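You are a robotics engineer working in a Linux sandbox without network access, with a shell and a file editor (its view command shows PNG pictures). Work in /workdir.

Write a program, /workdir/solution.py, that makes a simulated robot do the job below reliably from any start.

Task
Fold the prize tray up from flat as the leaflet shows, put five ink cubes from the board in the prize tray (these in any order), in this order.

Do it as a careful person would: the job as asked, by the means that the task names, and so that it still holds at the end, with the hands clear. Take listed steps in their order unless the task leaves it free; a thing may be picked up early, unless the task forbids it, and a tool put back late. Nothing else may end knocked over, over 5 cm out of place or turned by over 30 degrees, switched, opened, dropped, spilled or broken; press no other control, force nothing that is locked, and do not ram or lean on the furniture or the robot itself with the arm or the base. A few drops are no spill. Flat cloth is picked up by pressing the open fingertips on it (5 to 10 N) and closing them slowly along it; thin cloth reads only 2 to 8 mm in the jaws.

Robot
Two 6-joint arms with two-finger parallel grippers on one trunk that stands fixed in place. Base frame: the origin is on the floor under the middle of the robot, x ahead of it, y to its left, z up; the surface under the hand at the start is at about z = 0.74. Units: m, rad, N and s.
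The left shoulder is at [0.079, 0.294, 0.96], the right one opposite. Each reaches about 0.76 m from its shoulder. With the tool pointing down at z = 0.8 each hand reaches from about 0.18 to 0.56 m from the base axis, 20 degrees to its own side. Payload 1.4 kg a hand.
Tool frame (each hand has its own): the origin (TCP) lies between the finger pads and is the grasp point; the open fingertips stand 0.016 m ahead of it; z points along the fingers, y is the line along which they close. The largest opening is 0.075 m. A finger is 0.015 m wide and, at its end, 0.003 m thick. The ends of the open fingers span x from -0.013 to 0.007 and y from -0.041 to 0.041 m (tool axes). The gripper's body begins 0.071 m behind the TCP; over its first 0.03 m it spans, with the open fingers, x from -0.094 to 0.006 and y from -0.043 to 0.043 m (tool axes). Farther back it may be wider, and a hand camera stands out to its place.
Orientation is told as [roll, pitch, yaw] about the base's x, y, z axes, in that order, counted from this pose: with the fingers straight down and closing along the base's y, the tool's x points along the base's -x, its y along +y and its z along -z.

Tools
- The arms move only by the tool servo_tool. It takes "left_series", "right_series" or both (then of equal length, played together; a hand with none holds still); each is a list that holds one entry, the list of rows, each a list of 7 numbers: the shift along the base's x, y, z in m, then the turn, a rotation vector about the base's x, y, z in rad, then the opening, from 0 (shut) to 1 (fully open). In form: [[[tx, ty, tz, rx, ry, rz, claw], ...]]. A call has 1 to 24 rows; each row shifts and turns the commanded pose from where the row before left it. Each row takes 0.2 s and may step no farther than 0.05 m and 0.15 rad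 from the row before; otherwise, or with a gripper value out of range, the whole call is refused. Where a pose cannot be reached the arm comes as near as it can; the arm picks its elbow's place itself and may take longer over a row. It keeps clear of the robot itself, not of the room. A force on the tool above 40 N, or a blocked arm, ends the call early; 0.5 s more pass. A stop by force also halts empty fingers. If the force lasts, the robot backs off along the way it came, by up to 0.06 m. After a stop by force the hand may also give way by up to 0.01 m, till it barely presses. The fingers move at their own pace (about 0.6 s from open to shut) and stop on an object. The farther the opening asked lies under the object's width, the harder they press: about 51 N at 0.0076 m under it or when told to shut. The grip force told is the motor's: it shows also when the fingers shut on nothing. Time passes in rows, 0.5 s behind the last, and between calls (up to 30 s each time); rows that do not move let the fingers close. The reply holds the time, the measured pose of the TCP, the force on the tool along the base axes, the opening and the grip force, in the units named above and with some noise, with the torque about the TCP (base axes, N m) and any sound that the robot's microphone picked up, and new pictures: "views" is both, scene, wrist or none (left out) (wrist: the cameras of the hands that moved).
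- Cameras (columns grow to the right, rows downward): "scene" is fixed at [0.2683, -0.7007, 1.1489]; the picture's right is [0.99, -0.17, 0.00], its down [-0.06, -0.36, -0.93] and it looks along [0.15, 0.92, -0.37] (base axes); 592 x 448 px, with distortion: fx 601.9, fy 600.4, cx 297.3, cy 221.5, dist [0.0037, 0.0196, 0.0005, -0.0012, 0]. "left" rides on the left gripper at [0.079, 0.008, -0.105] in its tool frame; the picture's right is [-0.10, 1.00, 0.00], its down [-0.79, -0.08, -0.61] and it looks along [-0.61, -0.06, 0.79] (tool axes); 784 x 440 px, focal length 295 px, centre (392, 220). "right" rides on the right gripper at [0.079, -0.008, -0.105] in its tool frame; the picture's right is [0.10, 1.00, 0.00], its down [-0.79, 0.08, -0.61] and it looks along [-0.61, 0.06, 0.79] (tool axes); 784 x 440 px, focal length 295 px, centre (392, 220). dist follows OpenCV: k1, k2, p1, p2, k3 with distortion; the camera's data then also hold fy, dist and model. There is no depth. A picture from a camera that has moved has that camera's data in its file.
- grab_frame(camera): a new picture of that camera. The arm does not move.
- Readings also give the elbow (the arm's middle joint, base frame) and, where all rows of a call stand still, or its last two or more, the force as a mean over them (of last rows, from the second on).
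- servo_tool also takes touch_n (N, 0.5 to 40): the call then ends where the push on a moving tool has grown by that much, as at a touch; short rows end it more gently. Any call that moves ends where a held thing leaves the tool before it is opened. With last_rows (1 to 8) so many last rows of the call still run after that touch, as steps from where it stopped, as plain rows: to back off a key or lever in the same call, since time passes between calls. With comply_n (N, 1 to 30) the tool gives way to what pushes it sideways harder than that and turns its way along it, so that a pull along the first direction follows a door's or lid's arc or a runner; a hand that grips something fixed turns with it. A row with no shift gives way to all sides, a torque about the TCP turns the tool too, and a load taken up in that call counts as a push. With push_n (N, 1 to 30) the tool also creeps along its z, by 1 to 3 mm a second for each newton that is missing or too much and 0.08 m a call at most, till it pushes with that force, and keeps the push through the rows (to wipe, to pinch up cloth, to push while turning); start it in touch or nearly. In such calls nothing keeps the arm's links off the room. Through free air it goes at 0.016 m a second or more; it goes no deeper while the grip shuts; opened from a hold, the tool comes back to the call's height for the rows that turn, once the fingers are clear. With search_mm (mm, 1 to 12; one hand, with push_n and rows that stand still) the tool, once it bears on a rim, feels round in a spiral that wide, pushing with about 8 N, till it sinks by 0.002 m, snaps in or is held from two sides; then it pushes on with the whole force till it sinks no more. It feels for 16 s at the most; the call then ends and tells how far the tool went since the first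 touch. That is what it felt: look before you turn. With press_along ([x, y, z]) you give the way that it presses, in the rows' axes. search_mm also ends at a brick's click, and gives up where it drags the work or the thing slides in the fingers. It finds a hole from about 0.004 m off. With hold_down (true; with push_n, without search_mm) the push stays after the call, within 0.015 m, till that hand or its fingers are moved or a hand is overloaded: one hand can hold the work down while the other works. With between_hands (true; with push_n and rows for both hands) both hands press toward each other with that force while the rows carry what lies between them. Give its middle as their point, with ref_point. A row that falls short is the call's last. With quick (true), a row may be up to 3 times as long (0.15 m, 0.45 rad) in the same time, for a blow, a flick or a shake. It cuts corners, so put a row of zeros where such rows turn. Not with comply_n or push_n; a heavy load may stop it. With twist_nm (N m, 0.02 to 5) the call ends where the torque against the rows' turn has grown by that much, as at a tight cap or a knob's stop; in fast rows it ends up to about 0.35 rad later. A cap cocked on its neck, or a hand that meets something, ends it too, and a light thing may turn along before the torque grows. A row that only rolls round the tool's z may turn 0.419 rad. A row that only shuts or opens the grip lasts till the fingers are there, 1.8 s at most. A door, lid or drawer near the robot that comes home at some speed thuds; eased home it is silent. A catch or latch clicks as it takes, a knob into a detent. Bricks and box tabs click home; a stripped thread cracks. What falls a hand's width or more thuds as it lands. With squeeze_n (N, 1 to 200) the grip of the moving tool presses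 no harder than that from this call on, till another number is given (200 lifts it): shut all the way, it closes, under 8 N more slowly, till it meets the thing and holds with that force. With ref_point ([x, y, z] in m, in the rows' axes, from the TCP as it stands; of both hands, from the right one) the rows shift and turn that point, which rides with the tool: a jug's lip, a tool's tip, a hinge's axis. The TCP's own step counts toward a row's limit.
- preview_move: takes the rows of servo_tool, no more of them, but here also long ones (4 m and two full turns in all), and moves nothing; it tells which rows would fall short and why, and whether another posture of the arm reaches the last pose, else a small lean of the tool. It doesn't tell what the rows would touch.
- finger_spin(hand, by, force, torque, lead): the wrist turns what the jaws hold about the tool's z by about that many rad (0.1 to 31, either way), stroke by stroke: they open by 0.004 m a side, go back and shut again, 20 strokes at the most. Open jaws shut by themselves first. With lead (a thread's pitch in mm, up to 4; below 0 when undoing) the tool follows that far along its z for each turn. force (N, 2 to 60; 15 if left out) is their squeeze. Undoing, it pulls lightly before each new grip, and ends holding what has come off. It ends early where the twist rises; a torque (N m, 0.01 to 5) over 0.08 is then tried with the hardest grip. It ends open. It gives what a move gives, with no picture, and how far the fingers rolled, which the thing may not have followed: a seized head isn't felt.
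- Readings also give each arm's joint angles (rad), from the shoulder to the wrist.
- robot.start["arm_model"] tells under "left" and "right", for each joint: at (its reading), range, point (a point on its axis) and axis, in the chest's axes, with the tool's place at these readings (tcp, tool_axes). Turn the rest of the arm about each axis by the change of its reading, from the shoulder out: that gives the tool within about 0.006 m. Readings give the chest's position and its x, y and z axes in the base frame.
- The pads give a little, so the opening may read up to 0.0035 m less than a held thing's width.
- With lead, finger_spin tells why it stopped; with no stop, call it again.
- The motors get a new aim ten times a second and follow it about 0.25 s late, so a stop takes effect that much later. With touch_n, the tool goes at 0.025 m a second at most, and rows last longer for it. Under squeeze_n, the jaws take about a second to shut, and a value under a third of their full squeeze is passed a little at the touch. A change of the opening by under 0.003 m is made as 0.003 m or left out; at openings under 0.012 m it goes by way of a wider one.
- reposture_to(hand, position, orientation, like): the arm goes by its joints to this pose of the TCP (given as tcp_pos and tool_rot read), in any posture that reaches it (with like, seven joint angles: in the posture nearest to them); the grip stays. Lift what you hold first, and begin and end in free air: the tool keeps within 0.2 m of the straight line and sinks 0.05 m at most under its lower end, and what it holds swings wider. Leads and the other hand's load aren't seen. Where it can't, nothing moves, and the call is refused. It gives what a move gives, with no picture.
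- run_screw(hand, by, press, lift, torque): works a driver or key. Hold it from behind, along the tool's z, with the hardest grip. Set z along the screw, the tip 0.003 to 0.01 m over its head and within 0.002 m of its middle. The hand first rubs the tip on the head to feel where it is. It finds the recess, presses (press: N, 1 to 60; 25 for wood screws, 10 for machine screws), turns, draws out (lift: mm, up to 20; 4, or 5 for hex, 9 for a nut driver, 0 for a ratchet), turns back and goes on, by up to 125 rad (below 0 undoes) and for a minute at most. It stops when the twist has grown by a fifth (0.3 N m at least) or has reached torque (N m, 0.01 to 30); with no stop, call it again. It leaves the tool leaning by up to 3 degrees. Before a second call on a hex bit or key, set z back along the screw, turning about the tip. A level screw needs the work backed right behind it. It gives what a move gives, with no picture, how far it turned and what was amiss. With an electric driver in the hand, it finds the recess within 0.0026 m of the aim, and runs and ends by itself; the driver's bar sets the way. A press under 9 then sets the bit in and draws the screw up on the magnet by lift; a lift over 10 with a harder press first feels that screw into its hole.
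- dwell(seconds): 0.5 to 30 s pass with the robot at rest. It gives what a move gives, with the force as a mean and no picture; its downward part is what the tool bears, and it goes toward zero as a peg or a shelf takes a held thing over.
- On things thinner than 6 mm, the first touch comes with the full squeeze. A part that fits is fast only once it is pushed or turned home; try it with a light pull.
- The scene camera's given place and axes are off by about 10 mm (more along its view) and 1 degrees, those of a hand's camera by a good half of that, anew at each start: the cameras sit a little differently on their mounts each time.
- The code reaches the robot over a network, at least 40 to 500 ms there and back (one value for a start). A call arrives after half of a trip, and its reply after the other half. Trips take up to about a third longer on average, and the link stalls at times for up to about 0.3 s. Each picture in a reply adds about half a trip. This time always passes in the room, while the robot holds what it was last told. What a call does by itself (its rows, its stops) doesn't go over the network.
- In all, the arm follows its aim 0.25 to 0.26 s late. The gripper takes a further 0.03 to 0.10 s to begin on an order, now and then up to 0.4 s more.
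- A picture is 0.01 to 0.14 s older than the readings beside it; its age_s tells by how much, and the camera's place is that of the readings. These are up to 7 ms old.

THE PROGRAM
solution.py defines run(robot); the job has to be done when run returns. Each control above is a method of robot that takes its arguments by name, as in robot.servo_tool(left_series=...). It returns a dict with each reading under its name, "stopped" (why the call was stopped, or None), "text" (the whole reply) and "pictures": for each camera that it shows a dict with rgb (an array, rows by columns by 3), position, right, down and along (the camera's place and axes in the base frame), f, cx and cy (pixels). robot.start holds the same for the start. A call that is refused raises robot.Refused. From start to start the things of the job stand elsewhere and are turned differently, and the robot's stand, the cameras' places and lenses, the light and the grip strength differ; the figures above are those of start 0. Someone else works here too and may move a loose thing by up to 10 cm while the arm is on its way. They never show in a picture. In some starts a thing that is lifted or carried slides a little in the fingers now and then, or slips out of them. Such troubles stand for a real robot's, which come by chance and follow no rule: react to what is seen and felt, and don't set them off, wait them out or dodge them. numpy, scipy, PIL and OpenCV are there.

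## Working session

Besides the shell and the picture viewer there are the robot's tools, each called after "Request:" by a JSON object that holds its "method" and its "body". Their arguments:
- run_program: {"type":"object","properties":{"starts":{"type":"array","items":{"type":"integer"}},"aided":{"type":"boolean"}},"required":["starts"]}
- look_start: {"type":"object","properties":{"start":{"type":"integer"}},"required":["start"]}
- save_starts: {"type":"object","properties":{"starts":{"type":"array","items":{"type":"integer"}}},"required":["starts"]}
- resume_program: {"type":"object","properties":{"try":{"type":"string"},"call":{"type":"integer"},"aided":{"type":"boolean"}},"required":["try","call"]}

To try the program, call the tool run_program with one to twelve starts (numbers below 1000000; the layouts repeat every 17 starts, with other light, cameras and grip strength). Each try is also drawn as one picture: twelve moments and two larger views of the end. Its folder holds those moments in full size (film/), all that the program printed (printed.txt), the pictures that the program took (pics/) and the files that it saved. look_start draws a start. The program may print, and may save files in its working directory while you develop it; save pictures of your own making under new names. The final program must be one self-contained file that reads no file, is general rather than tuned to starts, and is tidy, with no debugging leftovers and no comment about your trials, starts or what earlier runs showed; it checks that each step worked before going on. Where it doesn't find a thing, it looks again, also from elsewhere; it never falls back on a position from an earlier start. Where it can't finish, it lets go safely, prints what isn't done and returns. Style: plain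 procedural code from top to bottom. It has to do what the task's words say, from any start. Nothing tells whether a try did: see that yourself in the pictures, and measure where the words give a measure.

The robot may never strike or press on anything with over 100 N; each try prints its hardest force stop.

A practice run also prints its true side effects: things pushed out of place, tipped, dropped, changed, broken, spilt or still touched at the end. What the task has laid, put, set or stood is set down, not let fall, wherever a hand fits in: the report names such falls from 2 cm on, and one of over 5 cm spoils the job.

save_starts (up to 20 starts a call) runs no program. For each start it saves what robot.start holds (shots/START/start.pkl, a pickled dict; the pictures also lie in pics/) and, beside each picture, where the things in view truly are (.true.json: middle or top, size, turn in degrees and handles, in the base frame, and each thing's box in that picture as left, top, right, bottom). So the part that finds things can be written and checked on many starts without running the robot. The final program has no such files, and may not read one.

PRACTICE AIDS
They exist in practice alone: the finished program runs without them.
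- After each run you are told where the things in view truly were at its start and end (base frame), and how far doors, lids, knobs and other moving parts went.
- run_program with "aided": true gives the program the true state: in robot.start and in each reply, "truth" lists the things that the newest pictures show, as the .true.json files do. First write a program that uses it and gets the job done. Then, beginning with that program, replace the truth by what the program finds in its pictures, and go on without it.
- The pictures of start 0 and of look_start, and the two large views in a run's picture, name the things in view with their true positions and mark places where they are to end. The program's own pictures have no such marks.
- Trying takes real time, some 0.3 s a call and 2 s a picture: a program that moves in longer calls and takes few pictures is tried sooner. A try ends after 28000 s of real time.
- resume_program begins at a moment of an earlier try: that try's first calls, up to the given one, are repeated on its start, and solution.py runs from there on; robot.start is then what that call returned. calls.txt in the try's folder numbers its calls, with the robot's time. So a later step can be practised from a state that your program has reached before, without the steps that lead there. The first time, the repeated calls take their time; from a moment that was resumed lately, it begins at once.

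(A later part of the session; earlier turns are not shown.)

Request:
{"method": "run_program", "body": {"starts": [100,101,102,103,104,105,106,107,108,109,110,111]}}

```text
start 100: the program ran to its end; ended at 1176 s after 582 calls; force stops 2, the hardest at 40 N; side effects: none; picture: runs/080_start100/film.png
truly, at the start (base frame, m): prize tray middle [0.394, 0.043, 0.741], turned -112.0 degrees; ink cube middle [0.418, -0.206, 0.76], turned 106.0 degrees; prize tray inside top [0.398, 0.042, 0.742], turned -112.0 degrees; ink cube middle [0.35, -0.263, 0.76], turned 108.0 degrees; ink cube middle [0.495, -0.186, 0.76], turned 99.0 degrees; ink cube middle [0.515, -0.261, 0.76], turned 107.0 degrees; ink cube middle [0.437, -0.281, 0.76], turned 100.0 degrees; prize tray right front ear middle [0.271, -0.037, 0.741], turned to 0.0 degrees (shut 90.0, open 0.0); prize tray front wall middle [0.315, 0.076, 0.741], turned to 0.0 degrees (shut 90.0, open 0.0); board middle [0.428, -0.244, 0.745], turned 104.0 degrees; prize tray right outer wall middle [0.35, -0.066, 0.741], turned to 0.0 degrees (shut 90.0, open 0.0); prize tray right wall top middle [0.341, -0.088, 0.741], turned to 0.0 degrees (shut 90.0, open 0.0); prize tray right inner wall middle [0.332, -0.111, 0.741], turned to 0.0 degrees (shut 90.0, open 0.0); leaf-stamped t-shirt middle [0.498, -0.456, 0.77], its own corners (two of the hem, then the upper outer ends) [[0.517, -0.408, 0.742], [0.512, -0.473, 0.741], [0.515, -0.54, 0.741], [0.459, -0.394, 0.741]], the middle of its top edge [0.487, -0.509, 0.767], 21% lying open; prize tray left front ear middle [0.362, 0.187, 0.741], turned to 0.0 degrees (shut 90.0, open 0.0); prize tray right back ear middle [0.427, -0.101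, 0.741], turned to 0.0 degrees (shut 90.0, open 0.0)
truly, at the end (base frame, m): prize tray middle [0.383, 0.098, 0.741], turned 91.0 degrees; ink cube middle [0.407, 0.151, 0.752], turned 163.0 degrees; prize tray inside top [0.379, 0.098, 0.742], turned 91.0 degrees; ink cube middle [0.357, 0.149, 0.752], turned -177.0 degrees; ink cube middle [0.403, 0.102, 0.752], turned -179.0 degrees; ink cube middle [0.356, 0.099, 0.752], turned -179.0 degrees; ink cube middle [0.404, 0.051, 0.752], turned -179.0 degrees; prize tray right wall top middle [0.381, 0.192, 0.785], turned to 87.9 degrees (shut 90.0, open 0.0); leaf-stamped t-shirt middle [0.498, -0.456, 0.77], its own corners (two of the hem, then the upper outer ends) [[0.517, -0.408, 0.742], [0.512, -0.473, 0.741], [0.515, -0.54, 0.741], [0.459, -0.394, 0.741]], the middle of its top edge [0.487, -0.509, 0.767], 21% lying open; prize tray right back ear middle [0.345, 0.191, 0.762], turned to 89.6 degrees (shut 90.0, open 0.0); board middle [0.428, -0.244, 0.745], turned 104.0 degrees; prize tray right outer wall middle [0.381, 0.194, 0.763], turned to 89.4 degrees (shut 90.0, open 0.0); prize tray right inner wall middle [0.381, 0.189, 0.764], turned to 92.4 degrees (shut 90.0, open 0.0); prize tray back wall middle [0.319, 0.097, 0.763], turned to 89.4 degrees (shut 90.0, open 0.0); prize tray front wall middle [0.446, 0.099, 0.763], turned to 90.6 degrees (shut 90.0, open 0.0); prize tray left wall top middle [0.385, 0.004, 0.785], turned to 88.9 degrees (shut 90.0, open 0.0)
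truly, parts that move: prize tray right front ear turns from 90 (shut) to 0 (open) degrees: 0 at the start, -8.2 to 148.8 on the way, 89.6 at the end; prize tray front wall turns from 90 (shut) to 0 (open) degrees: 0 at the start, 0 to 141.4 on the way, 90.6 at the end; prize tray right outer wall turns from 90 (shut) to 0 (open) degrees: 0 at the start, -0.3 to 90.1 on the way, 89.4 at the end; prize tray right wall top turns from 90 (shut) to 0 (open) degrees: 0 at the start, -0.4 to 109.4 on the way, 87.9 at the end; prize tray right inner wall turns from 90 (shut) to 0 (open) degrees: 0 at the start, -0.1 to 108 on the way, 92.4 at the end; prize tray left front ear turns from 90 (shut) to 0 (open) degrees: 0 at the start, -8.2 to 150.5 on the way, 89.6 at the end; prize tray right back ear turns from 90 (shut) to 0 (open) degrees: 0 at the start, -15.1 to 155.8 on the way, 89.6 at the end; prize tray left outer wall turns from 90 (shut) to 0 (open) degrees: 0 at the start, -0.3 to 90.7 on the way, 89.4 at the end
The tray is folded and latched, and the five ink cubes are in it.

start 101: the program ran to its end; ended at 1406 s after 651 calls; force stops 1, the hardest at 40 N; side effects: none; picture: runs/080_start101/film.png
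truly, at the start (base frame, m): prize tray middle [0.427, 0.168, 0.741], turned -28.0 degrees; ink cube middle [0.418, -0.197, 0.76], turned -97.0 degrees; prize tray inside top [0.428, 0.171, 0.742], turned -28.0 degrees; ink cube middle [0.43, -0.12, 0.76], turned -103.0 degrees; ink cube middle [0.503, -0.171, 0.76], turned -95.0 degrees; ink cube middle [0.339, -0.185, 0.76], turned -104.0 degrees; ink cube middle [0.351, -0.108, 0.76], turned -96.0 degrees; prize tray front wall middle [0.386, 0.092, 0.741], turned to 0.0 degrees (shut 90.0, open 0.0); prize tray left front ear middle [0.28, 0.151, 0.741], turned to 0.0 degrees (shut 90.0, open 0.0); prize tray left outer wall middle [0.322, 0.223, 0.741], turned to 0.0 degrees (shut 90.0, open 0.0); prize tray left wall top middle [0.301, 0.235, 0.741], turned to 0.0 degrees (shut 90.0, open 0.0); prize tray left inner wall middle [0.28, 0.246, 0.741], turned to 0.0 degrees (shut 90.0, open 0.0); board middle [0.424, -0.159, 0.745], turned -99.0 degrees; prize tray right front ear middle [0.494, 0.037, 0.741], turned to 0.0 degrees (shut 90.0, open 0.0); prize tray right outer wall middle [0.531, 0.112, 0.741], turned to 0.0 degrees (shut 90.0, open 0.0); prize tray back wall middle [0.467, 0.243, 0.741], turned to -0.0 degrees (shut 90.0, open 0.0)
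truly, at the end (base frame, m): prize tray middle [0.396, 0.145, 0.741], turned 91.0 degrees; ink cube middle [0.422, 0.194, 0.752], turned -90.0 degrees; prize tray inside top [0.392, 0.145, 0.742], turned 91.0 degrees; ink cube middle [0.372, 0.194, 0.752], turned -89.0 degrees; ink cube middle [0.422, 0.148, 0.752], turned -89.0 degrees; ink cube middle [0.37, 0.147, 0.752], turned 0.0 degrees; ink cube middle [0.419, 0.1, 0.752], turned 0.0 degrees; prize tray right wall top middle [0.395, 0.239, 0.785], turned to 85.9 degrees (shut 90.0, open 0.0); prize tray right back ear middle [0.359, 0.239, 0.762], turned to 89.5 degrees (shut 90.0, open 0.0); prize tray right outer wall middle [0.395, 0.241, 0.763], turned to 89.4 degrees (shut 90.0, open 0.0); leaf-stamped t-shirt middle [0.498, -0.406, 0.77], its own corners (two of the hem, then the upper outer ends) [[0.517, -0.358, 0.742], [0.512, -0.423, 0.741], [0.515, -0.49, 0.741], [0.459, -0.344, 0.741]], the middle of its top edge [0.487, -0.459, 0.767], 21% lying open; prize tray right inner wall middle [0.395, 0.236, 0.764], turned to 93.1 degrees (shut 90.0, open 0.0); prize tray back wall middle [0.333, 0.145, 0.763], turned to 89.4 degrees (shut 90.0, open 0.0); board middle [0.424, -0.159, 0.745], turned -99.0 degrees; prize tray front wall middle [0.46, 0.146, 0.763], turned to 90.6 degrees (shut 90.0, open 0.0); folded yellow t-shirt middle [0.45, -0.715, 0.771], turned -89.0 degrees
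truly, parts that move: prize tray front wall turns from 90 (shut) to 0 (open) degrees: 0 at the start, 0 to 145.3 on the way, 90.6 at the end; prize tray left front ear turns from 90 (shut) to 0 (open) degrees: 0 at the start, -17.2 to 149.7 on the way, 89.6 at the end; prize tray left outer wall turns from 90 (shut) to 0 (open) degrees: 0 at the start, -0.3 to 89.8 on the way, 89.4 at the end; prize tray left wall top turns from 90 (shut) to 0 (open) degrees: 0 at the start, -0.4 to 102.7 on the way, 89.7 at the end; prize tray left inner wall turns from 90 (shut) to 0 (open) degrees: 0 at the start, -0.1 to 106.4 on the way, 89.4 at the end; prize tray right front ear turns from 90 (shut) to 0 (open) degrees: 0 at the start, -17.2 to 149 on the way, 89.6 at the end; prize tray right outer wall turns from 90 (shut) to 0 (open) degrees: 0 at the start, -0.3 to 90.3 on the way, 89.4 at the end; prize tray back wall turns from 90 (shut) to 0 (open) degrees: -0 at the start, -0 to 145.9 on the way, 89.4 at the end
The tray is folded and latched, and the five ink cubes are in it.

start 102: the program ran to its end; ended at 1553 s after 717 calls; force stops 5, the hardest at 40 N; side effects: none; picture: runs/080_start102/film.png
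truly, at the start (base frame, m): prize tray middle [0.366, 0.193, 0.741], turned -110.0 degrees; ink cube middle [0.405, -0.149, 0.76], turned -88.0 degrees; prize tray inside top [0.369, 0.191, 0.742], turned -110.0 degrees; ink cube middle [0.405, -0.071, 0.76], turned -94.0 degrees; ink cube middle [0.325, -0.071, 0.76], turned -87.0 degrees; ink cube middle [0.325, -0.149, 0.76], turned -95.0 degrees; ink cube middle [0.485, -0.11, 0.76], turned -86.0 degrees; prize tray right outer wall middle [0.326, 0.082, 0.741], turned to 0.0 degrees (shut 90.0, open 0.0); prize tray right wall top middle [0.318, 0.059, 0.741], turned to 0.0 degrees (shut 90.0, open 0.0); prize tray right front ear middle [0.246, 0.107, 0.741], turned to 0.0 degrees (shut 90.0, open 0.0); prize tray right inner wall middle [0.31, 0.036, 0.741], turned to 0.0 degrees (shut 90.0, open 0.0); board middle [0.405, -0.11, 0.745], turned -90.0 degrees; prize tray front wall middle [0.285, 0.222, 0.741], turned to 0.0 degrees (shut 90.0, open 0.0); prize tray right back ear middle [0.404, 0.05, 0.741], turned to 0.0 degrees (shut 90.0, open 0.0); prize tray back wall middle [0.446, 0.164, 0.741], turned to 0.0 degrees (shut 90.0, open 0.0); prize tray left outer wall middle [0.405, 0.304, 0.741], turned to 0.0 degrees (shut 90.0, open 0.0)
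truly, at the end (base frame, m): prize tray middle [0.374, 0.172, 0.741], turned 90.0 degrees; ink cube middle [0.347, 0.221, 0.752], turned -89.0 degrees; prize tray inside top [0.37, 0.172, 0.742], turned 90.0 degrees; ink cube middle [0.395, 0.222, 0.752], turned -89.0 degrees; ink cube middle [0.346, 0.175, 0.752], turned -89.0 degrees; ink cube middle [0.393, 0.175, 0.752], turned 3.0 degrees; ink cube middle [0.347, 0.129, 0.752], turned 1.0 degrees; prize tray right wall top middle [0.374, 0.266, 0.785], turned to 89.1 degrees (shut 90.0, open 0.0); prize tray right back ear middle [0.338, 0.266, 0.762], turned to 89.6 degrees (shut 90.0, open 0.0); prize tray right outer wall middle [0.374, 0.268, 0.763], turned to 89.4 degrees (shut 90.0, open 0.0); prize tray right inner wall middle [0.374, 0.263, 0.763], turned to 91.1 degrees (shut 90.0, open 0.0); leaf-stamped t-shirt middle [0.448, -0.356, 0.77], its own corners (two of the hem, then the upper outer ends) [[0.467, -0.308, 0.742], [0.462, -0.373, 0.741], [0.465, -0.44, 0.741], [0.409, -0.294, 0.741]], the middle of its top edge [0.437, -0.409, 0.767], 21% lying open; prize tray right front ear middle [0.41, 0.266, 0.762], turned to 89.6 degrees (shut 90.0, open 0.0); prize tray back wall middle [0.31, 0.172, 0.763], turned to 89.4 degrees (shut 90.0, open 0.0); prize tray front wall middle [0.437, 0.172, 0.763], turned to 89.4 degrees (shut 90.0, open 0.0); folded yellow t-shirt middle [0.4, -0.665, 0.771], turned -89.0 degrees
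truly, parts that move: prize tray right outer wall turns from 90 (shut) to 0 (open) degrees: 0 at the start, -0.3 to 90.5 on the way, 89.4 at the end; prize tray right wall top turns from 90 (shut) to 0 (open) degrees: 0 at the start, 0 to 139.5 on the way, 89.1 at the end; prize tray right front ear turns from 90 (shut) to 0 (open) degrees: 0 at the start, -3.6 to 148.7 on the way, 89.6 at the end; prize tray right inner wall turns from 90 (shut) to 0 (open) degrees: 0 at the start, -24 to 109.6 on the way, 91.1 at the end; prize tray front wall turns from 90 (shut) to 0 (open) degrees: 0 at the start, 0 to 139.1 on the way, 89.4 at the end; prize tray right back ear turns from 90 (shut) to 0 (open) degrees: 0 at the start, -21.3 to 154.4 on the way, 89.6 at the end; prize tray back wall turns from 90 (shut) to 0 (open) degrees: 0 at the start, 0 to 146.7 on the way, 89.4 at the end; prize tray left outer wall turns from 90 (shut) to 0 (open) degrees: 0 at the start, -0.3 to 90.7 on the way, 89.4 at the end
The tray is folded and latched, and the five ink cubes are in it.

start 103: the program ran to its end; ended at 1406 s after 681 calls; force stops 2, the hardest at 40 N; side effects: none; picture: runs/080_start103/film.png
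truly, at the start (base frame, m): prize tray middle [0.468, 0.127, 0.741], turned -110.0 degrees; ink cube middle [0.38, -0.225, 0.76], turned -102.0 degrees; prize tray inside top [0.471, 0.126, 0.742], turned -110.0 degrees; ink cube middle [0.469, -0.158, 0.76], turned -101.0 degrees; ink cube middle [0.39, -0.147, 0.76], turned -94.0 degrees; ink cube middle [0.544, -0.207, 0.76], turned -93.0 degrees; ink cube middle [0.459, -0.235, 0.76], turned -95.0 degrees; prize tray right front ear middle [0.347, 0.042, 0.741], turned to 0.0 degrees (shut 90.0, open 0.0); prize tray front wall middle [0.387, 0.157, 0.741], turned to 0.0 degrees (shut 90.0, open 0.0); prize tray right outer wall middle [0.428, 0.017, 0.741], turned to 0.0 degrees (shut 90.0, open 0.0); prize tray right wall top middle [0.419, -0.006, 0.741], turned to 0.0 degrees (shut 90.0, open 0.0); prize tray right inner wall middle [0.411, -0.029, 0.741], turned to 0.0 degrees (shut 90.0, open 0.0); prize tray left front ear middle [0.43, 0.27, 0.741], turned to 0.0 degrees (shut 90.0, open 0.0); prize tray right back ear middle [0.506, -0.015, 0.741], turned to 0.0 degrees (shut 90.0, open 0.0); prize tray back wall middle [0.548, 0.098, 0.741], turned to 0.0 degrees (shut 90.0, open 0.0); prize tray left outer wall middle [0.508, 0.238, 0.741], turned to 0.0 degrees (shut 90.0, open 0.0)
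truly, at the end (base frame, m): prize tray middle [0.394, 0.09, 0.741], turned 89.0 degrees; ink cube middle [0.368, 0.142, 0.752], turned -2.0 degrees; prize tray inside top [0.39, 0.09, 0.742], turned 89.0 degrees; ink cube middle [0.42, 0.14, 0.752], turned -91.0 degrees; ink cube middle [0.367, 0.092, 0.752], turned -1.0 degrees; ink cube middle [0.417, 0.093, 0.752], turned -1.0 degrees; ink cube middle [0.364, 0.042, 0.752], turned -20.0 degrees; prize tray right wall top middle [0.395, 0.184, 0.785], turned to 87.1 degrees (shut 90.0, open 0.0); prize tray right back ear middle [0.359, 0.184, 0.762], turned to 89.6 degrees (shut 90.0, open 0.0); prize tray right outer wall middle [0.395, 0.186, 0.763], turned to 89.4 degrees (shut 90.0, open 0.0); prize tray right inner wall middle [0.395, 0.181, 0.764], turned to 93.0 degrees (shut 90.0, open 0.0); leaf-stamped t-shirt middle [0.548, -0.456, 0.77], its own corners (two of the hem, then the upper outer ends) [[0.567, -0.408, 0.742], [0.562, -0.473, 0.741], [0.565, -0.54, 0.741], [0.509, -0.394, 0.741]], the middle of its top edge [0.537, -0.509, 0.767], 21% lying open; board middle [0.464, -0.196, 0.745], turned -97.0 degrees; prize tray back wall middle [0.33, 0.091, 0.763], turned to 89.4 degrees (shut 90.0, open 0.0); prize tray front wall middle [0.457, 0.089, 0.763], turned to 90.6 degrees (shut 90.0, open 0.0); prize tray left wall top middle [0.393, -0.004, 0.785], turned to 88.6 degrees (shut 90.0, open 0.0)
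truly, parts that move: prize tray right front ear turns from 90 (shut) to 0 (open) degrees: 0 at the start, -5.6 to 150.5 on the way, 89.6 at the end; prize tray front wall turns from 90 (shut) to 0 (open) degrees: 0 at the start, 0 to 140.1 on the way, 90.6 at the end; prize tray right outer wall turns from 90 (shut) to 0 (open) degrees: 0 at the start, -0.2 to 90.3 on the way, 89.4 at the end; prize tray right wall top turns from 90 (shut) to 0 (open) degrees: 0 at the start, -0.8 to 116.8 on the way, 87.1 at the end; prize tray right inner wall turns from 90 (shut) to 0 (open) degrees: 0 at the start, -0.1 to 110 on the way, 93 at the end; prize tray left front ear turns from 90 (shut) to 0 (open) degrees: 0 at the start, -5.6 to 149.6 on the way, 89.6 at the end; prize tray right back ear turns from 90 (shut) to 0 (open) degrees: 0 at the start, -15.4 to 159.1 on the way, 89.6 at the end; prize tray back wall turns from 90 (shut) to 0 (open) degrees: 0 at the start, 0 to 144.9 on the way, 89.4 at the end
The tray is folded and latched, and the five ink cubes are in it.

start 104: the program ran to its end; ended at 1840 s after 760 calls; force stops 2, the hardest at 40 N; side effects: none; picture: runs/080_start104/film.png
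truly, at the start (base frame, m): prize tray middle [0.391, 0.155, 0.741], turned -103.0 degrees; ink cube middle [0.546, -0.113, 0.76], turned 92.0 degrees; prize tray inside top [0.395, 0.154, 0.742], turned -103.0 degrees; ink cube middle [0.466, -0.123, 0.76], turned 99.0 degrees; ink cube middle [0.392, -0.172, 0.76], turned 101.0 degrees; ink cube middle [0.476, -0.201, 0.76], turned 93.0 degrees; ink cube middle [0.556, -0.19, 0.76], turned 100.0 degrees; prize tray right front ear middle [0.282, 0.056, 0.741], turned to 0.0 degrees (shut 90.0, open 0.0); prize tray front wall middle [0.308, 0.174, 0.741], turned to 0.0 degrees (shut 90.0, open 0.0); prize tray right outer wall middle [0.365, 0.04, 0.741], turned to 0.0 degrees (shut 90.0, open 0.0); prize tray right wall top middle [0.359, 0.016, 0.741], turned to 0.0 degrees (shut 90.0, open 0.0); prize tray right inner wall middle [0.353, -0.007, 0.741], turned to 0.0 degrees (shut 90.0, open 0.0); prize tray right back ear middle [0.446, 0.017, 0.741], turned to 0.0 degrees (shut 90.0, open 0.0); prize tray back wall middle [0.475, 0.135, 0.741], turned to 0.0 degrees (shut 90.0, open 0.0); prize tray left front ear middle [0.337, 0.292, 0.741], turned to 0.0 degrees (shut 90.0, open 0.0); prize tray left outer wall middle [0.418, 0.269, 0.741], turned to 0.0 degrees (shut 90.0, open 0.0)
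truly, at the end (base frame, m): prize tray middle [0.386, 0.13, 0.741], turned 88.0 degrees; ink cube middle [0.36, 0.181, 0.752], turned 178.0 degrees; prize tray inside top [0.382, 0.13, 0.742], turned 88.0 degrees; ink cube middle [0.411, 0.18, 0.752], turned 160.0 degrees; ink cube middle [0.36, 0.132, 0.752], turned 177.0 degrees; ink cube middle [0.408, 0.131, 0.752], turned 160.0 degrees; ink cube middle [0.358, 0.083, 0.752], turned 177.0 degrees; prize tray right wall top middle [0.389, 0.224, 0.785], turned to 89.8 degrees (shut 90.0, open 0.0); prize tray right back ear middle [0.353, 0.224, 0.761], turned to 89.6 degrees (shut 90.0, open 0.0); prize tray right outer wall middle [0.389, 0.226, 0.763], turned to 89.4 degrees (shut 90.0, open 0.0); prize tray right inner wall middle [0.389, 0.221, 0.763], turned to 89.3 degrees (shut 90.0, open 0.0); leaf-stamped t-shirt middle [0.498, -0.406, 0.77], its own corners (two of the hem, then the upper outer ends) [[0.517, -0.358, 0.742], [0.512, -0.423, 0.741], [0.515, -0.49, 0.741], [0.459, -0.344, 0.741]], the middle of its top edge [0.487, -0.459, 0.767], 21% lying open; prize tray back wall middle [0.323, 0.132, 0.763], turned to 90.3 degrees (shut 90.0, open 0.0); board middle [0.471, -0.162, 0.745], turned 97.0 degrees; prize tray front wall middle [0.449, 0.128, 0.763], turned to 90.6 degrees (shut 90.0, open 0.0); folded yellow t-shirt middle [0.45, -0.715, 0.771], turned -89.0 degrees
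truly, parts that move: prize tray right front ear turns from 90 (shut) to 0 (open) degrees: 0 at the start, -4.1 to 150 on the way, 89.6 at the end; prize tray front wall turns from 90 (shut) to 0 (open) degrees: 0 at the start, 0 to 139.4 on the way, 90.6 at the end; prize tray right outer wall turns from 90 (shut) to 0 (open) degrees: 0 at the start, -0.3 to 90.5 on the way, 89.4 at the end; prize tray right wall top turns from 90 (shut) to 0 (open) degrees: 0 at the start, -2.9 to 116.3 on the way, 89.8 at the end; prize tray right inner wall turns from 90 (shut) to 0 (open) degrees: 0 at the start, 0 to 131.6 on the way, 89.3 at the end; prize tray right back ear turns from 90 (shut) to 0 (open) degrees: 0 at the start, -15.2 to 152.8 on the way, 89.6 at the end; prize tray back wall turns from 90 (shut) to 0 (open) degrees: 0 at the start, 0 to 145 on the way, 90.3 at the end; prize tray left front ear turns from 90 (shut) to 0 (open) degrees: 0 at the start, -4.1 to 152.3 on the way, 89.6 at the end
The tray is folded and latched, and the five ink cubes are in it.

start 105: the program ran to its end; ended at 3619 s after 1532 calls; force stops 2, the hardest at 40 N; side effects: none; picture: runs/080_start105/film.png
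truly, at the start (base frame, m): prize tray middle [0.371, 0.154, 0.741], turned 85.0 degrees; ink cube middle [0.402, -0.154, 0.76], turned 73.0 degrees; prize tray inside top [0.367, 0.154, 0.742], turned 85.0 degrees; ink cube middle [0.308, -0.213, 0.76], turned 74.0 degrees; ink cube middle [0.324, -0.137, 0.76], turned 80.0 degrees; ink cube middle [0.238, -0.158, 0.76], turned 82.0 degrees; ink cube middle [0.386, -0.23, 0.76], turned 81.0 degrees; prize tray left outer wall middle [0.36, 0.036, 0.741], turned to 0.0 degrees (shut 90.0, open 0.0); prize tray left back ear middle [0.276, 0.041, 0.741], turned to 0.0 degrees (shut 90.0, open 0.0); prize tray left wall top middle [0.358, 0.012, 0.741], turned to 0.0 degrees (shut 90.0, open 0.0); board middle [0.316, -0.175, 0.745], turned 78.0 degrees; prize tray back wall middle [0.286, 0.162, 0.741], turned to 0.0 degrees (shut 90.0, open 0.0); prize tray left inner wall middle [0.356, -0.012, 0.741], turned to 0.0 degrees (shut 90.0, open 0.0); prize tray left front ear middle [0.443, 0.026, 0.741], turned to 0.0 degrees (shut 90.0, open 0.0); leaf-stamped t-shirt middle [0.398, -0.406, 0.77], its own corners (two of the hem, then the upper outer ends) [[0.417, -0.358, 0.742], [0.412, -0.423, 0.741], [0.415, -0.49, 0.741], [0.359, -0.344, 0.741]], the middle of its top edge [0.387, -0.459, 0.767], 21% lying open; prize tray front wall middle [0.456, 0.146, 0.741], turned to 0.0 degrees (shut 90.0, open 0.0)
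truly, at the end (base frame, m): prize tray middle [0.375, 0.152, 0.741], turned -89.0 degrees; ink cube middle [0.398, 0.203, 0.752], turned -179.0 degrees; prize tray inside top [0.379, 0.152, 0.742], turned -89.0 degrees; ink cube middle [0.346, 0.203, 0.752], turned 90.0 degrees; ink cube middle [0.396, 0.156, 0.752], turned -179.0 degrees; ink cube middle [0.35, 0.155, 0.752], turned -179.0 degrees; ink cube middle [0.308, -0.213, 0.76], turned 74.0 degrees; leaf-stamped t-shirt middle [0.398, -0.406, 0.77], its own corners (two of the hem, then the upper outer ends) [[0.417, -0.358, 0.742], [0.412, -0.423, 0.741], [0.415, -0.49, 0.741], [0.359, -0.344, 0.741]], the middle of its top edge [0.387, -0.459, 0.767], 21% lying open; prize tray left wall top middle [0.374, 0.246, 0.785], turned to 89.0 degrees (shut 90.0, open 0.0); prize tray left outer wall middle [0.373, 0.248, 0.763], turned to 89.4 degrees (shut 90.0, open 0.0); prize tray left inner wall middle [0.374, 0.243, 0.764], turned to 91.3 degrees (shut 90.0, open 0.0); board middle [0.316, -0.175, 0.745], turned 78.0 degrees; prize tray front wall middle [0.311, 0.151, 0.763], turned to 89.4 degrees (shut 90.0, open 0.0); prize tray back wall middle [0.438, 0.153, 0.763], turned to 90.6 degrees (shut 90.0, open 0.0); folded yellow t-shirt middle [0.35, -0.715, 0.771], turned -89.0 degrees; folded yellow t-shirt middle [0.36, -0.711, 0.75], turned -91.0 degrees
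truly, parts that move: prize tray left outer wall turns from 90 (shut) to 0 (open) degrees: 0 at the start, -0.2 to 90.5 on the way, 89.4 at the end; prize tray left back ear turns from 90 (shut) to 0 (open) degrees: 0 at the start, -7.4 to 144.7 on the way, 89.6 at the end; prize tray left wall top turns from 90 (shut) to 0 (open) degrees: 0 at the start, -0.1 to 121.1 on the way, 89 at the end; prize tray back wall turns from 90 (shut) to 0 (open) degrees: 0 at the start, 0 to 141 on the way, 90.6 at the end; prize tray left inner wall turns from 90 (shut) to 0 (open) degrees: 0 at the start, -0.1 to 106.3 on the way, 91.3 at the end; prize tray left front ear turns from 90 (shut) to 0 (open) degrees: 0 at the start, -31.4 to 160.9 on the way, 89.6 at the end; prize tray front wall turns from 90 (shut) to 0 (open) degrees: 0 at the start, 0 to 150.9 on the way, 89.4 at the end; prize tray right outer wall turns from 90 (shut) to 0 (open) degrees: 0 at the start, -0.2 to 90.7 on the way, 89.4 at the end
Trying again, as only 4 ink cubes are seen in the tray.
Trying again, as only 4 ink cubes are seen in the tray.
Trying again, as only 4 ink cubes are seen in the tray.
Trying again, as only 4 ink cubes are seen in the tray.
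Trying again, as only 4 ink cubes are seen in the tray.
Trying again, as only 4 ink cubes are seen in the tray.
Trying again, as only 4 ink cubes are seen in the tray.
The tray is folded, but not all of the ink cubes are in it: only 4 ink cubes are seen in the tray.

start 106: the program ran to its end; ended at 1661 s after 751 calls; force stops 0; side effects: none; picture: runs/080_start106/film.png
truly, at the start (base frame, m): prize tray middle [0.336, 0.088, 0.741], turned -87.0 degrees; ink cube middle [0.404, -0.165, 0.76], turned -91.0 degrees; prize tray inside top [0.34, 0.088, 0.742], turned -87.0 degrees; ink cube middle [0.486, -0.2, 0.76], turned -83.0 degrees; ink cube middle [0.324, -0.169, 0.76], turned -84.0 degrees; ink cube middle [0.328, -0.247, 0.76], turned -92.0 degrees; ink cube middle [0.408, -0.243, 0.76], turned -85.0 degrees; prize tray right front ear middle [0.259, -0.038, 0.741], turned to 0.0 degrees (shut 90.0, open 0.0); prize tray front wall middle [0.25, 0.083, 0.741], turned to 0.0 degrees (shut 90.0, open 0.0); prize tray right outer wall middle [0.343, -0.03, 0.741], turned to 0.0 degrees (shut 90.0, open 0.0); prize tray right wall top middle [0.344, -0.054, 0.741], turned to 0.0 degrees (shut 90.0, open 0.0); prize tray right inner wall middle [0.345, -0.078, 0.741], turned to 0.0 degrees (shut 90.0, open 0.0); board middle [0.406, -0.204, 0.745], turned -87.0 degrees; prize tray right back ear middle [0.427, -0.028, 0.741], turned to 0.0 degrees (shut 90.0, open 0.0); prize tray back wall middle [0.421, 0.093, 0.741], turned to 0.0 degrees (shut 90.0, open 0.0); prize tray left front ear middle [0.245, 0.204, 0.741], turned to 0.0 degrees (shut 90.0, open 0.0)
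truly, at the end (base frame, m): prize tray middle [0.376, 0.087, 0.741], turned 90.0 degrees; ink cube middle [0.397, 0.139, 0.752], turned 0.0 degrees; prize tray inside top [0.372, 0.087, 0.742], turned 90.0 degrees; ink cube middle [0.351, 0.137, 0.752], turned 0.0 degrees; ink cube middle [0.398, 0.089, 0.752], turned 0.0 degrees; ink cube middle [0.35, 0.087, 0.752], turned 1.0 degrees; ink cube middle [0.399, 0.045, 0.752], turned 1.0 degrees; leaf-stamped t-shirt middle [0.448, -0.456, 0.77], its own corners (two of the hem, then the upper outer ends) [[0.467, -0.408, 0.742], [0.462, -0.473, 0.741], [0.465, -0.54, 0.741], [0.409, -0.394, 0.741]], the middle of its top edge [0.437, -0.509, 0.767], 21% lying open; prize tray right wall top middle [0.375, 0.181, 0.785], turned to 91.3 degrees (shut 90.0, open 0.0); prize tray right back ear middle [0.339, 0.181, 0.762], turned to 89.6 degrees (shut 90.0, open 0.0); prize tray right outer wall middle [0.375, 0.183, 0.763], turned to 89.4 degrees (shut 90.0, open 0.0); prize tray right inner wall middle [0.375, 0.179, 0.763], turned to 89.0 degrees (shut 90.0, open 0.0); board middle [0.406, -0.204, 0.745], turned -87.0 degrees; prize tray back wall middle [0.312, 0.087, 0.763], turned to 89.4 degrees (shut 90.0, open 0.0); prize tray front wall middle [0.439, 0.088, 0.763], turned to 89.4 degrees (shut 90.0, open 0.0); folded yellow t-shirt middle [0.4, -0.765, 0.771], turned -89.0 degrees
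truly, parts that move: prize tray right front ear turns from 90 (shut) to 0 (open) degrees: 0 at the start, -7 to 147.3 on the way, 89.6 at the end; prize tray front wall turns from 90 (shut) to 0 (open) degrees: 0 at the start, 0 to 140.8 on the way, 89.4 at the end; prize tray right outer wall turns from 90 (shut) to 0 (open) degrees: 0 at the start, -0.2 to 89.8 on the way, 89.4 at the end; prize tray right wall top turns from 90 (shut) to 0 (open) degrees: 0 at the start, -1.7 to 143.3 on the way, 91.3 at the end; prize tray right inner wall turns from 90 (shut) to 0 (open) degrees: 0 at the start, -28.2 to 108.3 on the way, 89 at the end; prize tray right back ear turns from 90 (shut) to 0 (open) degrees: 0 at the start, -24.3 to 157.1 on the way, 89.6 at the end; prize tray back wall turns from 90 (shut) to 0 (open) degrees: 0 at the start, 0 to 147.6 on the way, 89.4 at the end; prize tray left front ear turns from 90 (shut) to 0 (open) degrees: 0 at the start, -7 to 148.3 on the way, 89.5 at the end
The tray is folded and latched, and the five ink cubes are in it.

start 107: the program ran to its end; ended at 1362 s after 672 calls; force stops 3, the hardest at 40 N; side effects: none; picture: runs/080_start107/film.png
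truly, at the start (base frame, m): prize tray middle [0.428, 0.117, 0.741], turned -55.0 degrees; ink cube middle [0.399, -0.125, 0.76], turned -97.0 degrees; prize tray inside top [0.431, 0.119, 0.742], turned -55.0 degrees; ink cube middle [0.319, -0.121, 0.76], turned -90.0 degrees; ink cube middle [0.315, -0.198, 0.76], turned -98.0 degrees; ink cube middle [0.395, -0.202, 0.76], turned -91.0 degrees; ink cube middle [0.477, -0.168, 0.76], turned -89.0 degrees; prize tray left front ear middle [0.29, 0.168, 0.741], turned to 0.0 degrees (shut 90.0, open 0.0); prize tray front wall middle [0.357, 0.068, 0.741], turned to 0.0 degrees (shut 90.0, open 0.0); board middle [0.397, -0.164, 0.745], turned -93.0 degrees; prize tray left outer wall middle [0.36, 0.214, 0.741], turned to 0.0 degrees (shut 90.0, open 0.0); prize tray left wall top middle [0.346, 0.234, 0.741], turned to 0.0 degrees (shut 90.0, open 0.0); prize tray left inner wall middle [0.333, 0.253, 0.741], turned to 0.0 degrees (shut 90.0, open 0.0); prize tray left back ear middle [0.427, 0.264, 0.741], turned to 0.0 degrees (shut 90.0, open 0.0); prize tray right front ear middle [0.428, -0.031, 0.741], turned to 0.0 degrees (shut 90.0, open 0.0); prize tray back wall middle [0.498, 0.166, 0.741], turned to 0.0 degrees (shut 90.0, open 0.0)
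truly, at the end (base frame, m): prize tray middle [0.403, 0.14, 0.741], turned 90.0 degrees; ink cube middle [0.375, 0.189, 0.752], turned -90.0 degrees; prize tray inside top [0.399, 0.14, 0.742], turned 90.0 degrees; ink cube middle [0.425, 0.188, 0.752], turned -90.0 degrees; ink cube middle [0.376, 0.139, 0.752], turned 1.0 degrees; ink cube middle [0.424, 0.142, 0.752], turned 1.0 degrees; ink cube middle [0.377, 0.095, 0.752], turned 0.0 degrees; leaf-stamped t-shirt middle [0.448, -0.406, 0.77], its own corners (two of the hem, then the upper outer ends) [[0.467, -0.358, 0.742], [0.462, -0.423, 0.741], [0.465, -0.49, 0.741], [0.409, -0.344, 0.741]], the middle of its top edge [0.437, -0.459, 0.767], 21% lying open; prize tray right wall top middle [0.403, 0.233, 0.785], turned to 88.3 degrees (shut 90.0, open 0.0); prize tray right outer wall middle [0.403, 0.236, 0.763], turned to 89.4 degrees (shut 90.0, open 0.0); prize tray right inner wall middle [0.403, 0.23, 0.764], turned to 90.7 degrees (shut 90.0, open 0.0); prize tray back wall middle [0.339, 0.14, 0.763], turned to 89.5 degrees (shut 90.0, open 0.0); board middle [0.397, -0.164, 0.745], turned -93.0 degrees; prize tray front wall middle [0.466, 0.139, 0.763], turned to 89.4 degrees (shut 90.0, open 0.0); folded yellow t-shirt middle [0.4, -0.715, 0.771], turned -89.0 degrees; folded yellow t-shirt middle [0.41, -0.711, 0.75], turned -91.0 degrees
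truly, parts that move: prize tray left front ear turns from 90 (shut) to 0 (open) degrees: 0 at the start, -8.3 to 151.4 on the way, 89.5 at the end; prize tray front wall turns from 90 (shut) to 0 (open) degrees: 0 at the start, 0 to 141.2 on the way, 89.4 at the end; prize tray left outer wall turns from 90 (shut) to 0 (open) degrees: 0 at the start, -0.3 to 90.5 on the way, 89.4 at the end; prize tray left wall top turns from 90 (shut) to 0 (open) degrees: 0 at the start, 0 to 87.2 on the way, 86 at the end; prize tray left inner wall turns from 90 (shut) to 0 (open) degrees: 0 at the start, -0.2 to 117.3 on the way, 93 at the end; prize tray left back ear turns from 90 (shut) to 0 (open) degrees: 0 at the start, -27.7 to 150.1 on the way, 89.5 at the end; prize tray right front ear turns from 90 (shut) to 0 (open) degrees: 0 at the start, -8.3 to 153.1 on the way, 89.5 at the end; prize tray back wall turns from 90 (shut) to 0 (open) degrees: 0 at the start, 0 to 149.5 on the way, 89.5 at the end
The tray is folded and latched, and the five ink cubes are in it.

start 108: the program ran to its end; ended at 1398 s after 598 calls; force stops 3, the hardest at 40 N; side effects: none; picture: runs/080_start108/film.png
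truly, at the start (base frame, m): prize tray middle [0.453, 0.238, 0.741], turned -83.0 degrees; ink cube middle [0.393, -0.052, 0.76], turned -89.0 degrees; prize tray inside top [0.457, 0.238, 0.742], turned -83.0 degrees; ink cube middle [0.474, -0.014, 0.76], turned -87.0 degrees; ink cube middle [0.313, -0.051, 0.76], turned -96.0 degrees; ink cube middle [0.394, 0.026, 0.76], turned -95.0 degrees; ink cube middle [0.314, 0.027, 0.76], turned -88.0 degrees; prize tray front wall middle [0.368, 0.228, 0.741], turned to 0.0 degrees (shut 90.0, open 0.0); board middle [0.394, -0.013, 0.745], turned -91.0 degrees; prize tray right front ear middle [0.384, 0.108, 0.741], turned to 0.0 degrees (shut 90.0, open 0.0); prize tray left front ear middle [0.355, 0.348, 0.741], turned to 0.0 degrees (shut 90.0, open 0.0); prize tray right outer wall middle [0.467, 0.121, 0.741], turned to -0.0 degrees (shut 90.0, open 0.0); prize tray right wall top middle [0.47, 0.097, 0.741], turned to -0.0 degrees (shut 90.0, open 0.0); prize tray right inner wall middle [0.473, 0.073, 0.741], turned to -0.0 degrees (shut 90.0, open 0.0); prize tray left outer wall middle [0.439, 0.355, 0.741], turned to 0.0 degrees (shut 90.0, open 0.0); leaf-stamped t-shirt middle [0.448, -0.256, 0.77], its own corners (two of the hem, then the upper outer ends) [[0.467, -0.208, 0.742], [0.462, -0.273, 0.741], [0.465, -0.34, 0.741], [0.409, -0.194, 0.741]], the middle of its top edge [0.437, -0.309, 0.767], 21% lying open
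truly, at the end (base frame, m): prize tray middle [0.393, 0.275, 0.741], turned 91.0 degrees; ink cube middle [0.415, 0.324, 0.752], turned 0.0 degrees; prize tray inside top [0.389, 0.275, 0.742], turned 91.0 degrees; ink cube middle [0.365, 0.321, 0.752], turned 1.0 degrees; ink cube middle [0.413, 0.279, 0.752], turned 1.0 degrees; ink cube middle [0.365, 0.277, 0.752], turned 1.0 degrees; ink cube middle [0.415, 0.229, 0.752], turned -89.0 degrees; prize tray right wall top middle [0.391, 0.369, 0.785], turned to 85.7 degrees (shut 90.0, open 0.0); prize tray right back ear middle [0.356, 0.368, 0.761], turned to 89.6 degrees (shut 90.0, open 0.0); prize tray right outer wall middle [0.391, 0.371, 0.763], turned to 89.4 degrees (shut 90.0, open 0.0); prize tray right inner wall middle [0.391, 0.366, 0.764], turned to 93.3 degrees (shut 90.0, open 0.0); prize tray back wall middle [0.33, 0.273, 0.763], turned to 90.3 degrees (shut 90.0, open 0.0); folded yellow t-shirt middle [0.4, -0.565, 0.771], turned -89.0 degrees; leaf-stamped t-shirt middle [0.448, -0.256, 0.77], its own corners (two of the hem, then the upper outer ends) [[0.467, -0.208, 0.742], [0.462, -0.273, 0.741], [0.465, -0.34, 0.741], [0.409, -0.194, 0.741]], the middle of its top edge [0.437, -0.309, 0.767], 21% lying open; prize tray front wall middle [0.457, 0.276, 0.763], turned to 90.6 degrees (shut 90.0, open 0.0); folded yellow t-shirt middle [0.41, -0.561, 0.75], turned -91.0 degrees
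truly, parts that move: prize tray front wall turns from 90 (shut) to 0 (open) degrees: 0 at the start, 0 to 138.7 on the way, 90.6 at the end; prize tray right front ear turns from 90 (shut) to 0 (open) degrees: 0 at the start, -3.1 to 154.7 on the way, 89.6 at the end; prize tray left front ear turns from 90 (shut) to 0 (open) degrees: 0 at the start, -3.1 to 154.4 on the way, 89.6 at the end; prize tray right outer wall turns from 90 (shut) to 0 (open) degrees: -0 at the start, -0.3 to 90.4 on the way, 89.4 at the end; prize tray right wall top turns from 90 (shut) to 0 (open) degrees: -0 at the start, -1.2 to 100.1 on the way, 85.7 at the end; prize tray right inner wall turns from 90 (shut) to 0 (open) degrees: -0 at the start, -0.1 to 110.3 on the way, 93.3 at the end; prize tray left outer wall turns from 90 (shut) to 0 (open) degrees: 0 at the start, -0.3 to 90.1 on the way, 89.4 at the end; prize tray back wall turns from 90 (shut) to 0 (open) degrees: 0 at the start, 0 to 145.1 on the way, 90.3 at the end
The tray is folded and latched, and the five ink cubes are in it.

start 109: the program ran to its end; ended at 1512 s after 683 calls; force stops 2, the hardest at 40 N; side effects: none; picture: runs/080_start109/film.png
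truly, at the start (base frame, m): prize tray middle [0.531, 0.178, 0.741], turned -90.0 degrees; ink cube middle [0.51, -0.1, 0.76], turned -91.0 degrees; prize tray inside top [0.535, 0.178, 0.742], turned -90.0 degrees; ink cube middle [0.514, -0.023, 0.76], turned -97.0 degrees; ink cube middle [0.43, -0.097, 0.76], turned -98.0 degrees; ink cube middle [0.434, -0.019, 0.76], turned -90.0 degrees; ink cube middle [0.592, -0.065, 0.76], turned -89.0 degrees; folded yellow t-shirt middle [0.5, -0.614, 0.771], turned -89.0 degrees; folded yellow t-shirt middle [0.51, -0.61, 0.75], turned -91.0 degrees; prize tray front wall middle [0.445, 0.178, 0.741], turned to 0.0 degrees (shut 90.0, open 0.0); prize tray left front ear middle [0.447, 0.299, 0.741], turned to 0.0 degrees (shut 90.0, open 0.0); prize tray right front ear middle [0.447, 0.057, 0.741], turned to 0.0 degrees (shut 90.0, open 0.0); leaf-stamped t-shirt middle [0.548, -0.306, 0.77], its own corners (two of the hem, then the upper outer ends) [[0.567, -0.257, 0.742], [0.562, -0.323, 0.741], [0.565, -0.39, 0.741], [0.509, -0.243, 0.741]], the middle of its top edge [0.537, -0.359, 0.767], 21% lying open; prize tray left outer wall middle [0.531, 0.296, 0.741], turned to 0.0 degrees (shut 90.0, open 0.0); prize tray right outer wall middle [0.531, 0.06, 0.741], turned to -0.0 degrees (shut 90.0, open 0.0); prize tray left wall top middle [0.531, 0.32, 0.741], turned to 0.0 degrees (shut 90.0, open 0.0)
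truly, at the end (base frame, m): prize tray middle [0.38, 0.132, 0.741], turned 90.0 degrees; ink cube middle [0.405, 0.18, 0.752], turned -89.0 degrees; prize tray inside top [0.376, 0.132, 0.742], turned 90.0 degrees; ink cube middle [0.36, 0.18, 0.752], turned -90.0 degrees; ink cube middle [0.408, 0.133, 0.752], turned -89.0 degrees; ink cube middle [0.353, 0.134, 0.752], turned 0.0 degrees; ink cube middle [0.398, 0.085, 0.752], turned 1.0 degrees; prize tray right wall top middle [0.379, 0.226, 0.785], turned to 87.8 degrees (shut 90.0, open 0.0); prize tray right outer wall middle [0.379, 0.228, 0.763], turned to 89.4 degrees (shut 90.0, open 0.0); prize tray right inner wall middle [0.379, 0.223, 0.764], turned to 91.2 degrees (shut 90.0, open 0.0); leaf-stamped t-shirt middle [0.548, -0.306, 0.77], its own corners (two of the hem, then the upper outer ends) [[0.567, -0.257, 0.742], [0.562, -0.323, 0.741], [0.565, -0.39, 0.741], [0.509, -0.243, 0.741]], the middle of its top edge [0.537, -0.359, 0.767], 21% lying open; prize tray back wall middle [0.317, 0.132, 0.763], turned to 90.5 degrees (shut 90.0, open 0.0); folded yellow t-shirt middle [0.5, -0.614, 0.771], turned -89.0 degrees; prize tray front wall middle [0.443, 0.132, 0.763], turned to 90.6 degrees (shut 90.0, open 0.0); folded yellow t-shirt middle [0.51, -0.61, 0.75], turned -91.0 degrees; prize tray left wall top middle [0.38, 0.038, 0.785], turned to 86.9 degrees (shut 90.0, open 0.0)
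truly, parts that move: prize tray front wall turns from 90 (shut) to 0 (open) degrees: 0 at the start, 0 to 138.7 on the way, 90.6 at the end; prize tray left front ear turns from 90 (shut) to 0 (open) degrees: 0 at the start, -2.9 to 148.1 on the way, 89.6 at the end; prize tray right front ear turns from 90 (shut) to 0 (open) degrees: 0 at the start, -2.9 to 151.6 on the way, 89.6 at the end; prize tray left outer wall turns from 90 (shut) to 0 (open) degrees: 0 at the start, -0.3 to 92.2 on the way, 89.4 at the end; prize tray right outer wall turns from 90 (shut) to 0 (open) degrees: -0 at the start, -0.3 to 90.5 on the way, 89.4 at the end; prize tray left wall top turns from 90 (shut) to 0 (open) degrees: 0 at the start, -0.9 to 98.8 on the way, 86.9 at the end; prize tray right wall top turns from 90 (shut) to 0 (open) degrees: -0 at the start, -1.1 to 115.9 on the way, 87.8 at the end; prize tray back wall turns from 90 (shut) to 0 (open) degrees: 0 at the start, 0 to 142.9 on the way, 90.5 at the end
The tray is folded and latched, and the five ink cubes are in it.

start 110: the program ran to its end; ended at 1957 s after 985 calls; force stops 1, the hardest at 40 N; side effects: none; picture: runs/080_start110/film.png
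truly, at the start (base frame, m): prize tray middle [0.364, 0.239, 0.741], turned 111.0 degrees; ink cube middle [0.378, -0.171, 0.76], turned -103.0 degrees; prize tray inside top [0.36, 0.238, 0.742], turned 111.0 degrees; ink cube middle [0.466, -0.155, 0.76], turned -101.0 degrees; ink cube middle [0.301, -0.15, 0.76], turned -110.0 degrees; ink cube middle [0.399, -0.096, 0.76], turned -109.0 degrees; ink cube middle [0.322, -0.075, 0.76], turned -102.0 degrees; prize tray back wall middle [0.284, 0.208, 0.741], turned to 0.0 degrees (shut 90.0, open 0.0); prize tray left outer wall middle [0.406, 0.129, 0.741], turned to 0.0 degrees (shut 90.0, open 0.0); prize tray left back ear middle [0.329, 0.096, 0.741], turned to 0.0 degrees (shut 90.0, open 0.0); prize tray left wall top middle [0.415, 0.106, 0.741], turned to 0.0 degrees (shut 90.0, open 0.0); prize tray front wall middle [0.443, 0.27, 0.741], turned to 0.0 degrees (shut 90.0, open 0.0); prize tray left inner wall middle [0.424, 0.084, 0.741], turned to 0.0 degrees (shut 90.0, open 0.0); board middle [0.388, -0.133, 0.745], turned -105.0 degrees; prize tray left front ear middle [0.486, 0.157, 0.741], turned to 0.0 degrees (shut 90.0, open 0.0); prize tray right outer wall middle [0.321, 0.349, 0.741], turned to 0.0 degrees (shut 90.0, open 0.0)
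truly, at the end (base frame, m): prize tray middle [0.379, 0.176, 0.741], turned -92.0 degrees; ink cube middle [0.355, 0.224, 0.752], turned -92.0 degrees; prize tray inside top [0.383, 0.176, 0.742], turned -92.0 degrees; ink cube middle [0.401, 0.222, 0.752], turned -91.0 degrees; ink cube middle [0.355, 0.179, 0.752], turned -93.0 degrees; ink cube middle [0.403, 0.175, 0.752], turned -94.0 degrees; ink cube middle [0.35, 0.13, 0.752], turned -3.0 degrees; prize tray left wall top middle [0.383, 0.269, 0.785], turned to 89.4 degrees (shut 90.0, open 0.0); prize tray left front ear middle [0.347, 0.271, 0.761], turned to 89.6 degrees (shut 90.0, open 0.0); prize tray left outer wall middle [0.383, 0.272, 0.763], turned to 89.4 degrees (shut 90.0, open 0.0); prize tray left inner wall middle [0.382, 0.267, 0.763], turned to 89.6 degrees (shut 90.0, open 0.0); leaf-stamped t-shirt middle [0.448, -0.356, 0.77], its own corners (two of the hem, then the upper outer ends) [[0.467, -0.308, 0.742], [0.462, -0.373, 0.741], [0.465, -0.44, 0.741], [0.409, -0.294, 0.741]], the middle of its top edge [0.437, -0.409, 0.767], 21% lying open; prize tray front wall middle [0.316, 0.178, 0.763], turned to 90.5 degrees (shut 90.0, open 0.0); prize tray back wall middle [0.442, 0.173, 0.763], turned to 90.6 degrees (shut 90.0, open 0.0); folded yellow t-shirt middle [0.4, -0.665, 0.771], turned -89.0 degrees; folded yellow t-shirt middle [0.41, -0.66, 0.75], turned -91.0 degrees
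truly, parts that move: prize tray back wall turns from 90 (shut) to 0 (open) degrees: 0 at the start, 0 to 141.2 on the way, 90.6 at the end; prize tray left outer wall turns from 90 (shut) to 0 (open) degrees: 0 at the start, -0.2 to 89.9 on the way, 89.4 at the end; prize tray left back ear turns from 90 (shut) to 0 (open) degrees: 0 at the start, -7.9 to 145.8 on the way, 89.6 at the end; prize tray left wall top turns from 90 (shut) to 0 (open) degrees: 0 at the start, -5.1 to 120.2 on the way, 89.4 at the end; prize tray front wall turns from 90 (shut) to 0 (open) degrees: 0 at the start, 0 to 147.4 on the way, 90.5 at the end; prize tray left inner wall turns from 90 (shut) to 0 (open) degrees: 0 at the start, -0.6 to 125.4 on the way, 89.6 at the end; prize tray left front ear turns from 90 (shut) to 0 (open) degrees: 0 at the start, -23.4 to 155.1 on the way, 89.6 at the end; prize tray right outer wall turns from 90 (shut) to 0 (open) degrees: 0 at the start, -0.3 to 90 on the way, 89.4 at the end
The tray is folded and latched, and the five ink cubes are in it.

start 111: the program ran to its end; ended at 1127 s after 539 calls; force stops 1, the hardest at 40 N; side effects: none; picture: runs/080_start111/film.png
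truly, at the start (base frame, m): prize tray middle [0.386, 0.108, 0.741], turned -119.0 degrees; ink cube middle [0.306, -0.131, 0.76], turned 102.0 degrees; prize tray inside top [0.39, 0.106, 0.742], turned -119.0 degrees; ink cube middle [0.38, -0.082, 0.76], turned 100.0 degrees; ink cube middle [0.39, -0.159, 0.76], turned 94.0 degrees; ink cube middle [0.47, -0.148, 0.76], turned 101.0 degrees; ink cube middle [0.459, -0.071, 0.76], turned 93.0 degrees; board middle [0.385, -0.12, 0.745], turned 98.0 degrees; prize tray right front ear middle [0.253, 0.044, 0.741], turned to 0.0 degrees (shut 90.0, open 0.0); prize tray front wall middle [0.312, 0.15, 0.741], turned to 0.0 degrees (shut 90.0, open 0.0); prize tray right outer wall middle [0.328, 0.005, 0.741], turned to 0.0 degrees (shut 90.0, open 0.0); leaf-stamped t-shirt middle [0.448, -0.356, 0.77], its own corners (two of the hem, then the upper outer ends) [[0.467, -0.308, 0.742], [0.462, -0.373, 0.741], [0.465, -0.44, 0.741], [0.409, -0.294, 0.741]], the middle of its top edge [0.437, -0.409, 0.767], 21% lying open; prize tray right wall top middle [0.316, -0.016, 0.741], turned to 0.0 degrees (shut 90.0, open 0.0); prize tray right inner wall middle [0.305, -0.037, 0.741], turned to 0.0 degrees (shut 90.0, open 0.0); prize tray right back ear middle [0.4, -0.039, 0.741], turned to -0.0 degrees (shut 90.0, open 0.0); prize tray back wall middle [0.461, 0.066, 0.741], turned to 0.0 degrees (shut 90.0, open 0.0)
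truly, at the end (base frame, m): prize tray middle [0.393, 0.178, 0.741], turned 91.0 degrees; ink cube middle [0.413, 0.228, 0.752], turned 92.0 degrees; prize tray inside top [0.389, 0.178, 0.742], turned 91.0 degrees; ink cube middle [0.365, 0.227, 0.752], turned -179.0 degrees; ink cube middle [0.41, 0.181, 0.752], turned -178.0 degrees; ink cube middle [0.364, 0.18, 0.752], turned -177.0 degrees; ink cube middle [0.419, 0.134, 0.752], turned 163.0 degrees; prize tray right wall top middle [0.391, 0.272, 0.785], turned to 85.7 degrees (shut 90.0, open 0.0); leaf-stamped t-shirt middle [0.448, -0.356, 0.77], its own corners (two of the hem, then the upper outer ends) [[0.467, -0.308, 0.742], [0.462, -0.373, 0.741], [0.465, -0.44, 0.741], [0.409, -0.294, 0.741]], the middle of its top edge [0.437, -0.409, 0.767], 21% lying open; prize tray right back ear middle [0.356, 0.272, 0.761], turned to 89.6 degrees (shut 90.0, open 0.0); prize tray right outer wall middle [0.391, 0.275, 0.763], turned to 89.4 degrees (shut 90.0, open 0.0); prize tray right inner wall middle [0.391, 0.269, 0.764], turned to 93.3 degrees (shut 90.0, open 0.0); prize tray back wall middle [0.329, 0.178, 0.763], turned to 90.5 degrees (shut 90.0, open 0.0); prize tray front wall middle [0.456, 0.179, 0.763], turned to 89.9 degrees (shut 90.0, open 0.0); folded yellow t-shirt middle [0.4, -0.665, 0.771], turned -89.0 degrees; folded yellow t-shirt middle [0.41, -0.661, 0.75], turned -91.0 degrees
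truly, parts that move: prize tray right front ear turns from 90 (shut) to 0 (open) degrees: 0 at the start, -5.1 to 147 on the way, 89.6 at the end; prize tray front wall turns from 90 (shut) to 0 (open) degrees: 0 at the start, 0 to 139.9 on the way, 89.9 at the end; prize tray right outer wall turns from 90 (shut) to 0 (open) degrees: 0 at the start, -0.3 to 90.5 on the way, 89.4 at the end; prize tray right wall top turns from 90 (shut) to 0 (open) degrees: 0 at the start, -0.2 to 112 on the way, 85.7 at the end; prize tray right inner wall turns from 90 (shut) to 0 (open) degrees: 0 at the start, -0.1 to 114.4 on the way, 93.3 at the end; prize tray right back ear turns from 90 (shut) to 0 (open) degrees: -0 at the start, -19.3 to 153.4 on the way, 89.6 at the end; prize tray back wall turns from 90 (shut) to 0 (open) degrees: 0 at the start, 0 to 146.1 on the way, 90.5 at the end; prize tray left front ear turns from 90 (shut) to 0 (open) degrees: 0 at the start, -5.1 to 152.8 on the way, 89.6 at the end
The tray is folded and latched, and the five ink cubes are in it.
```

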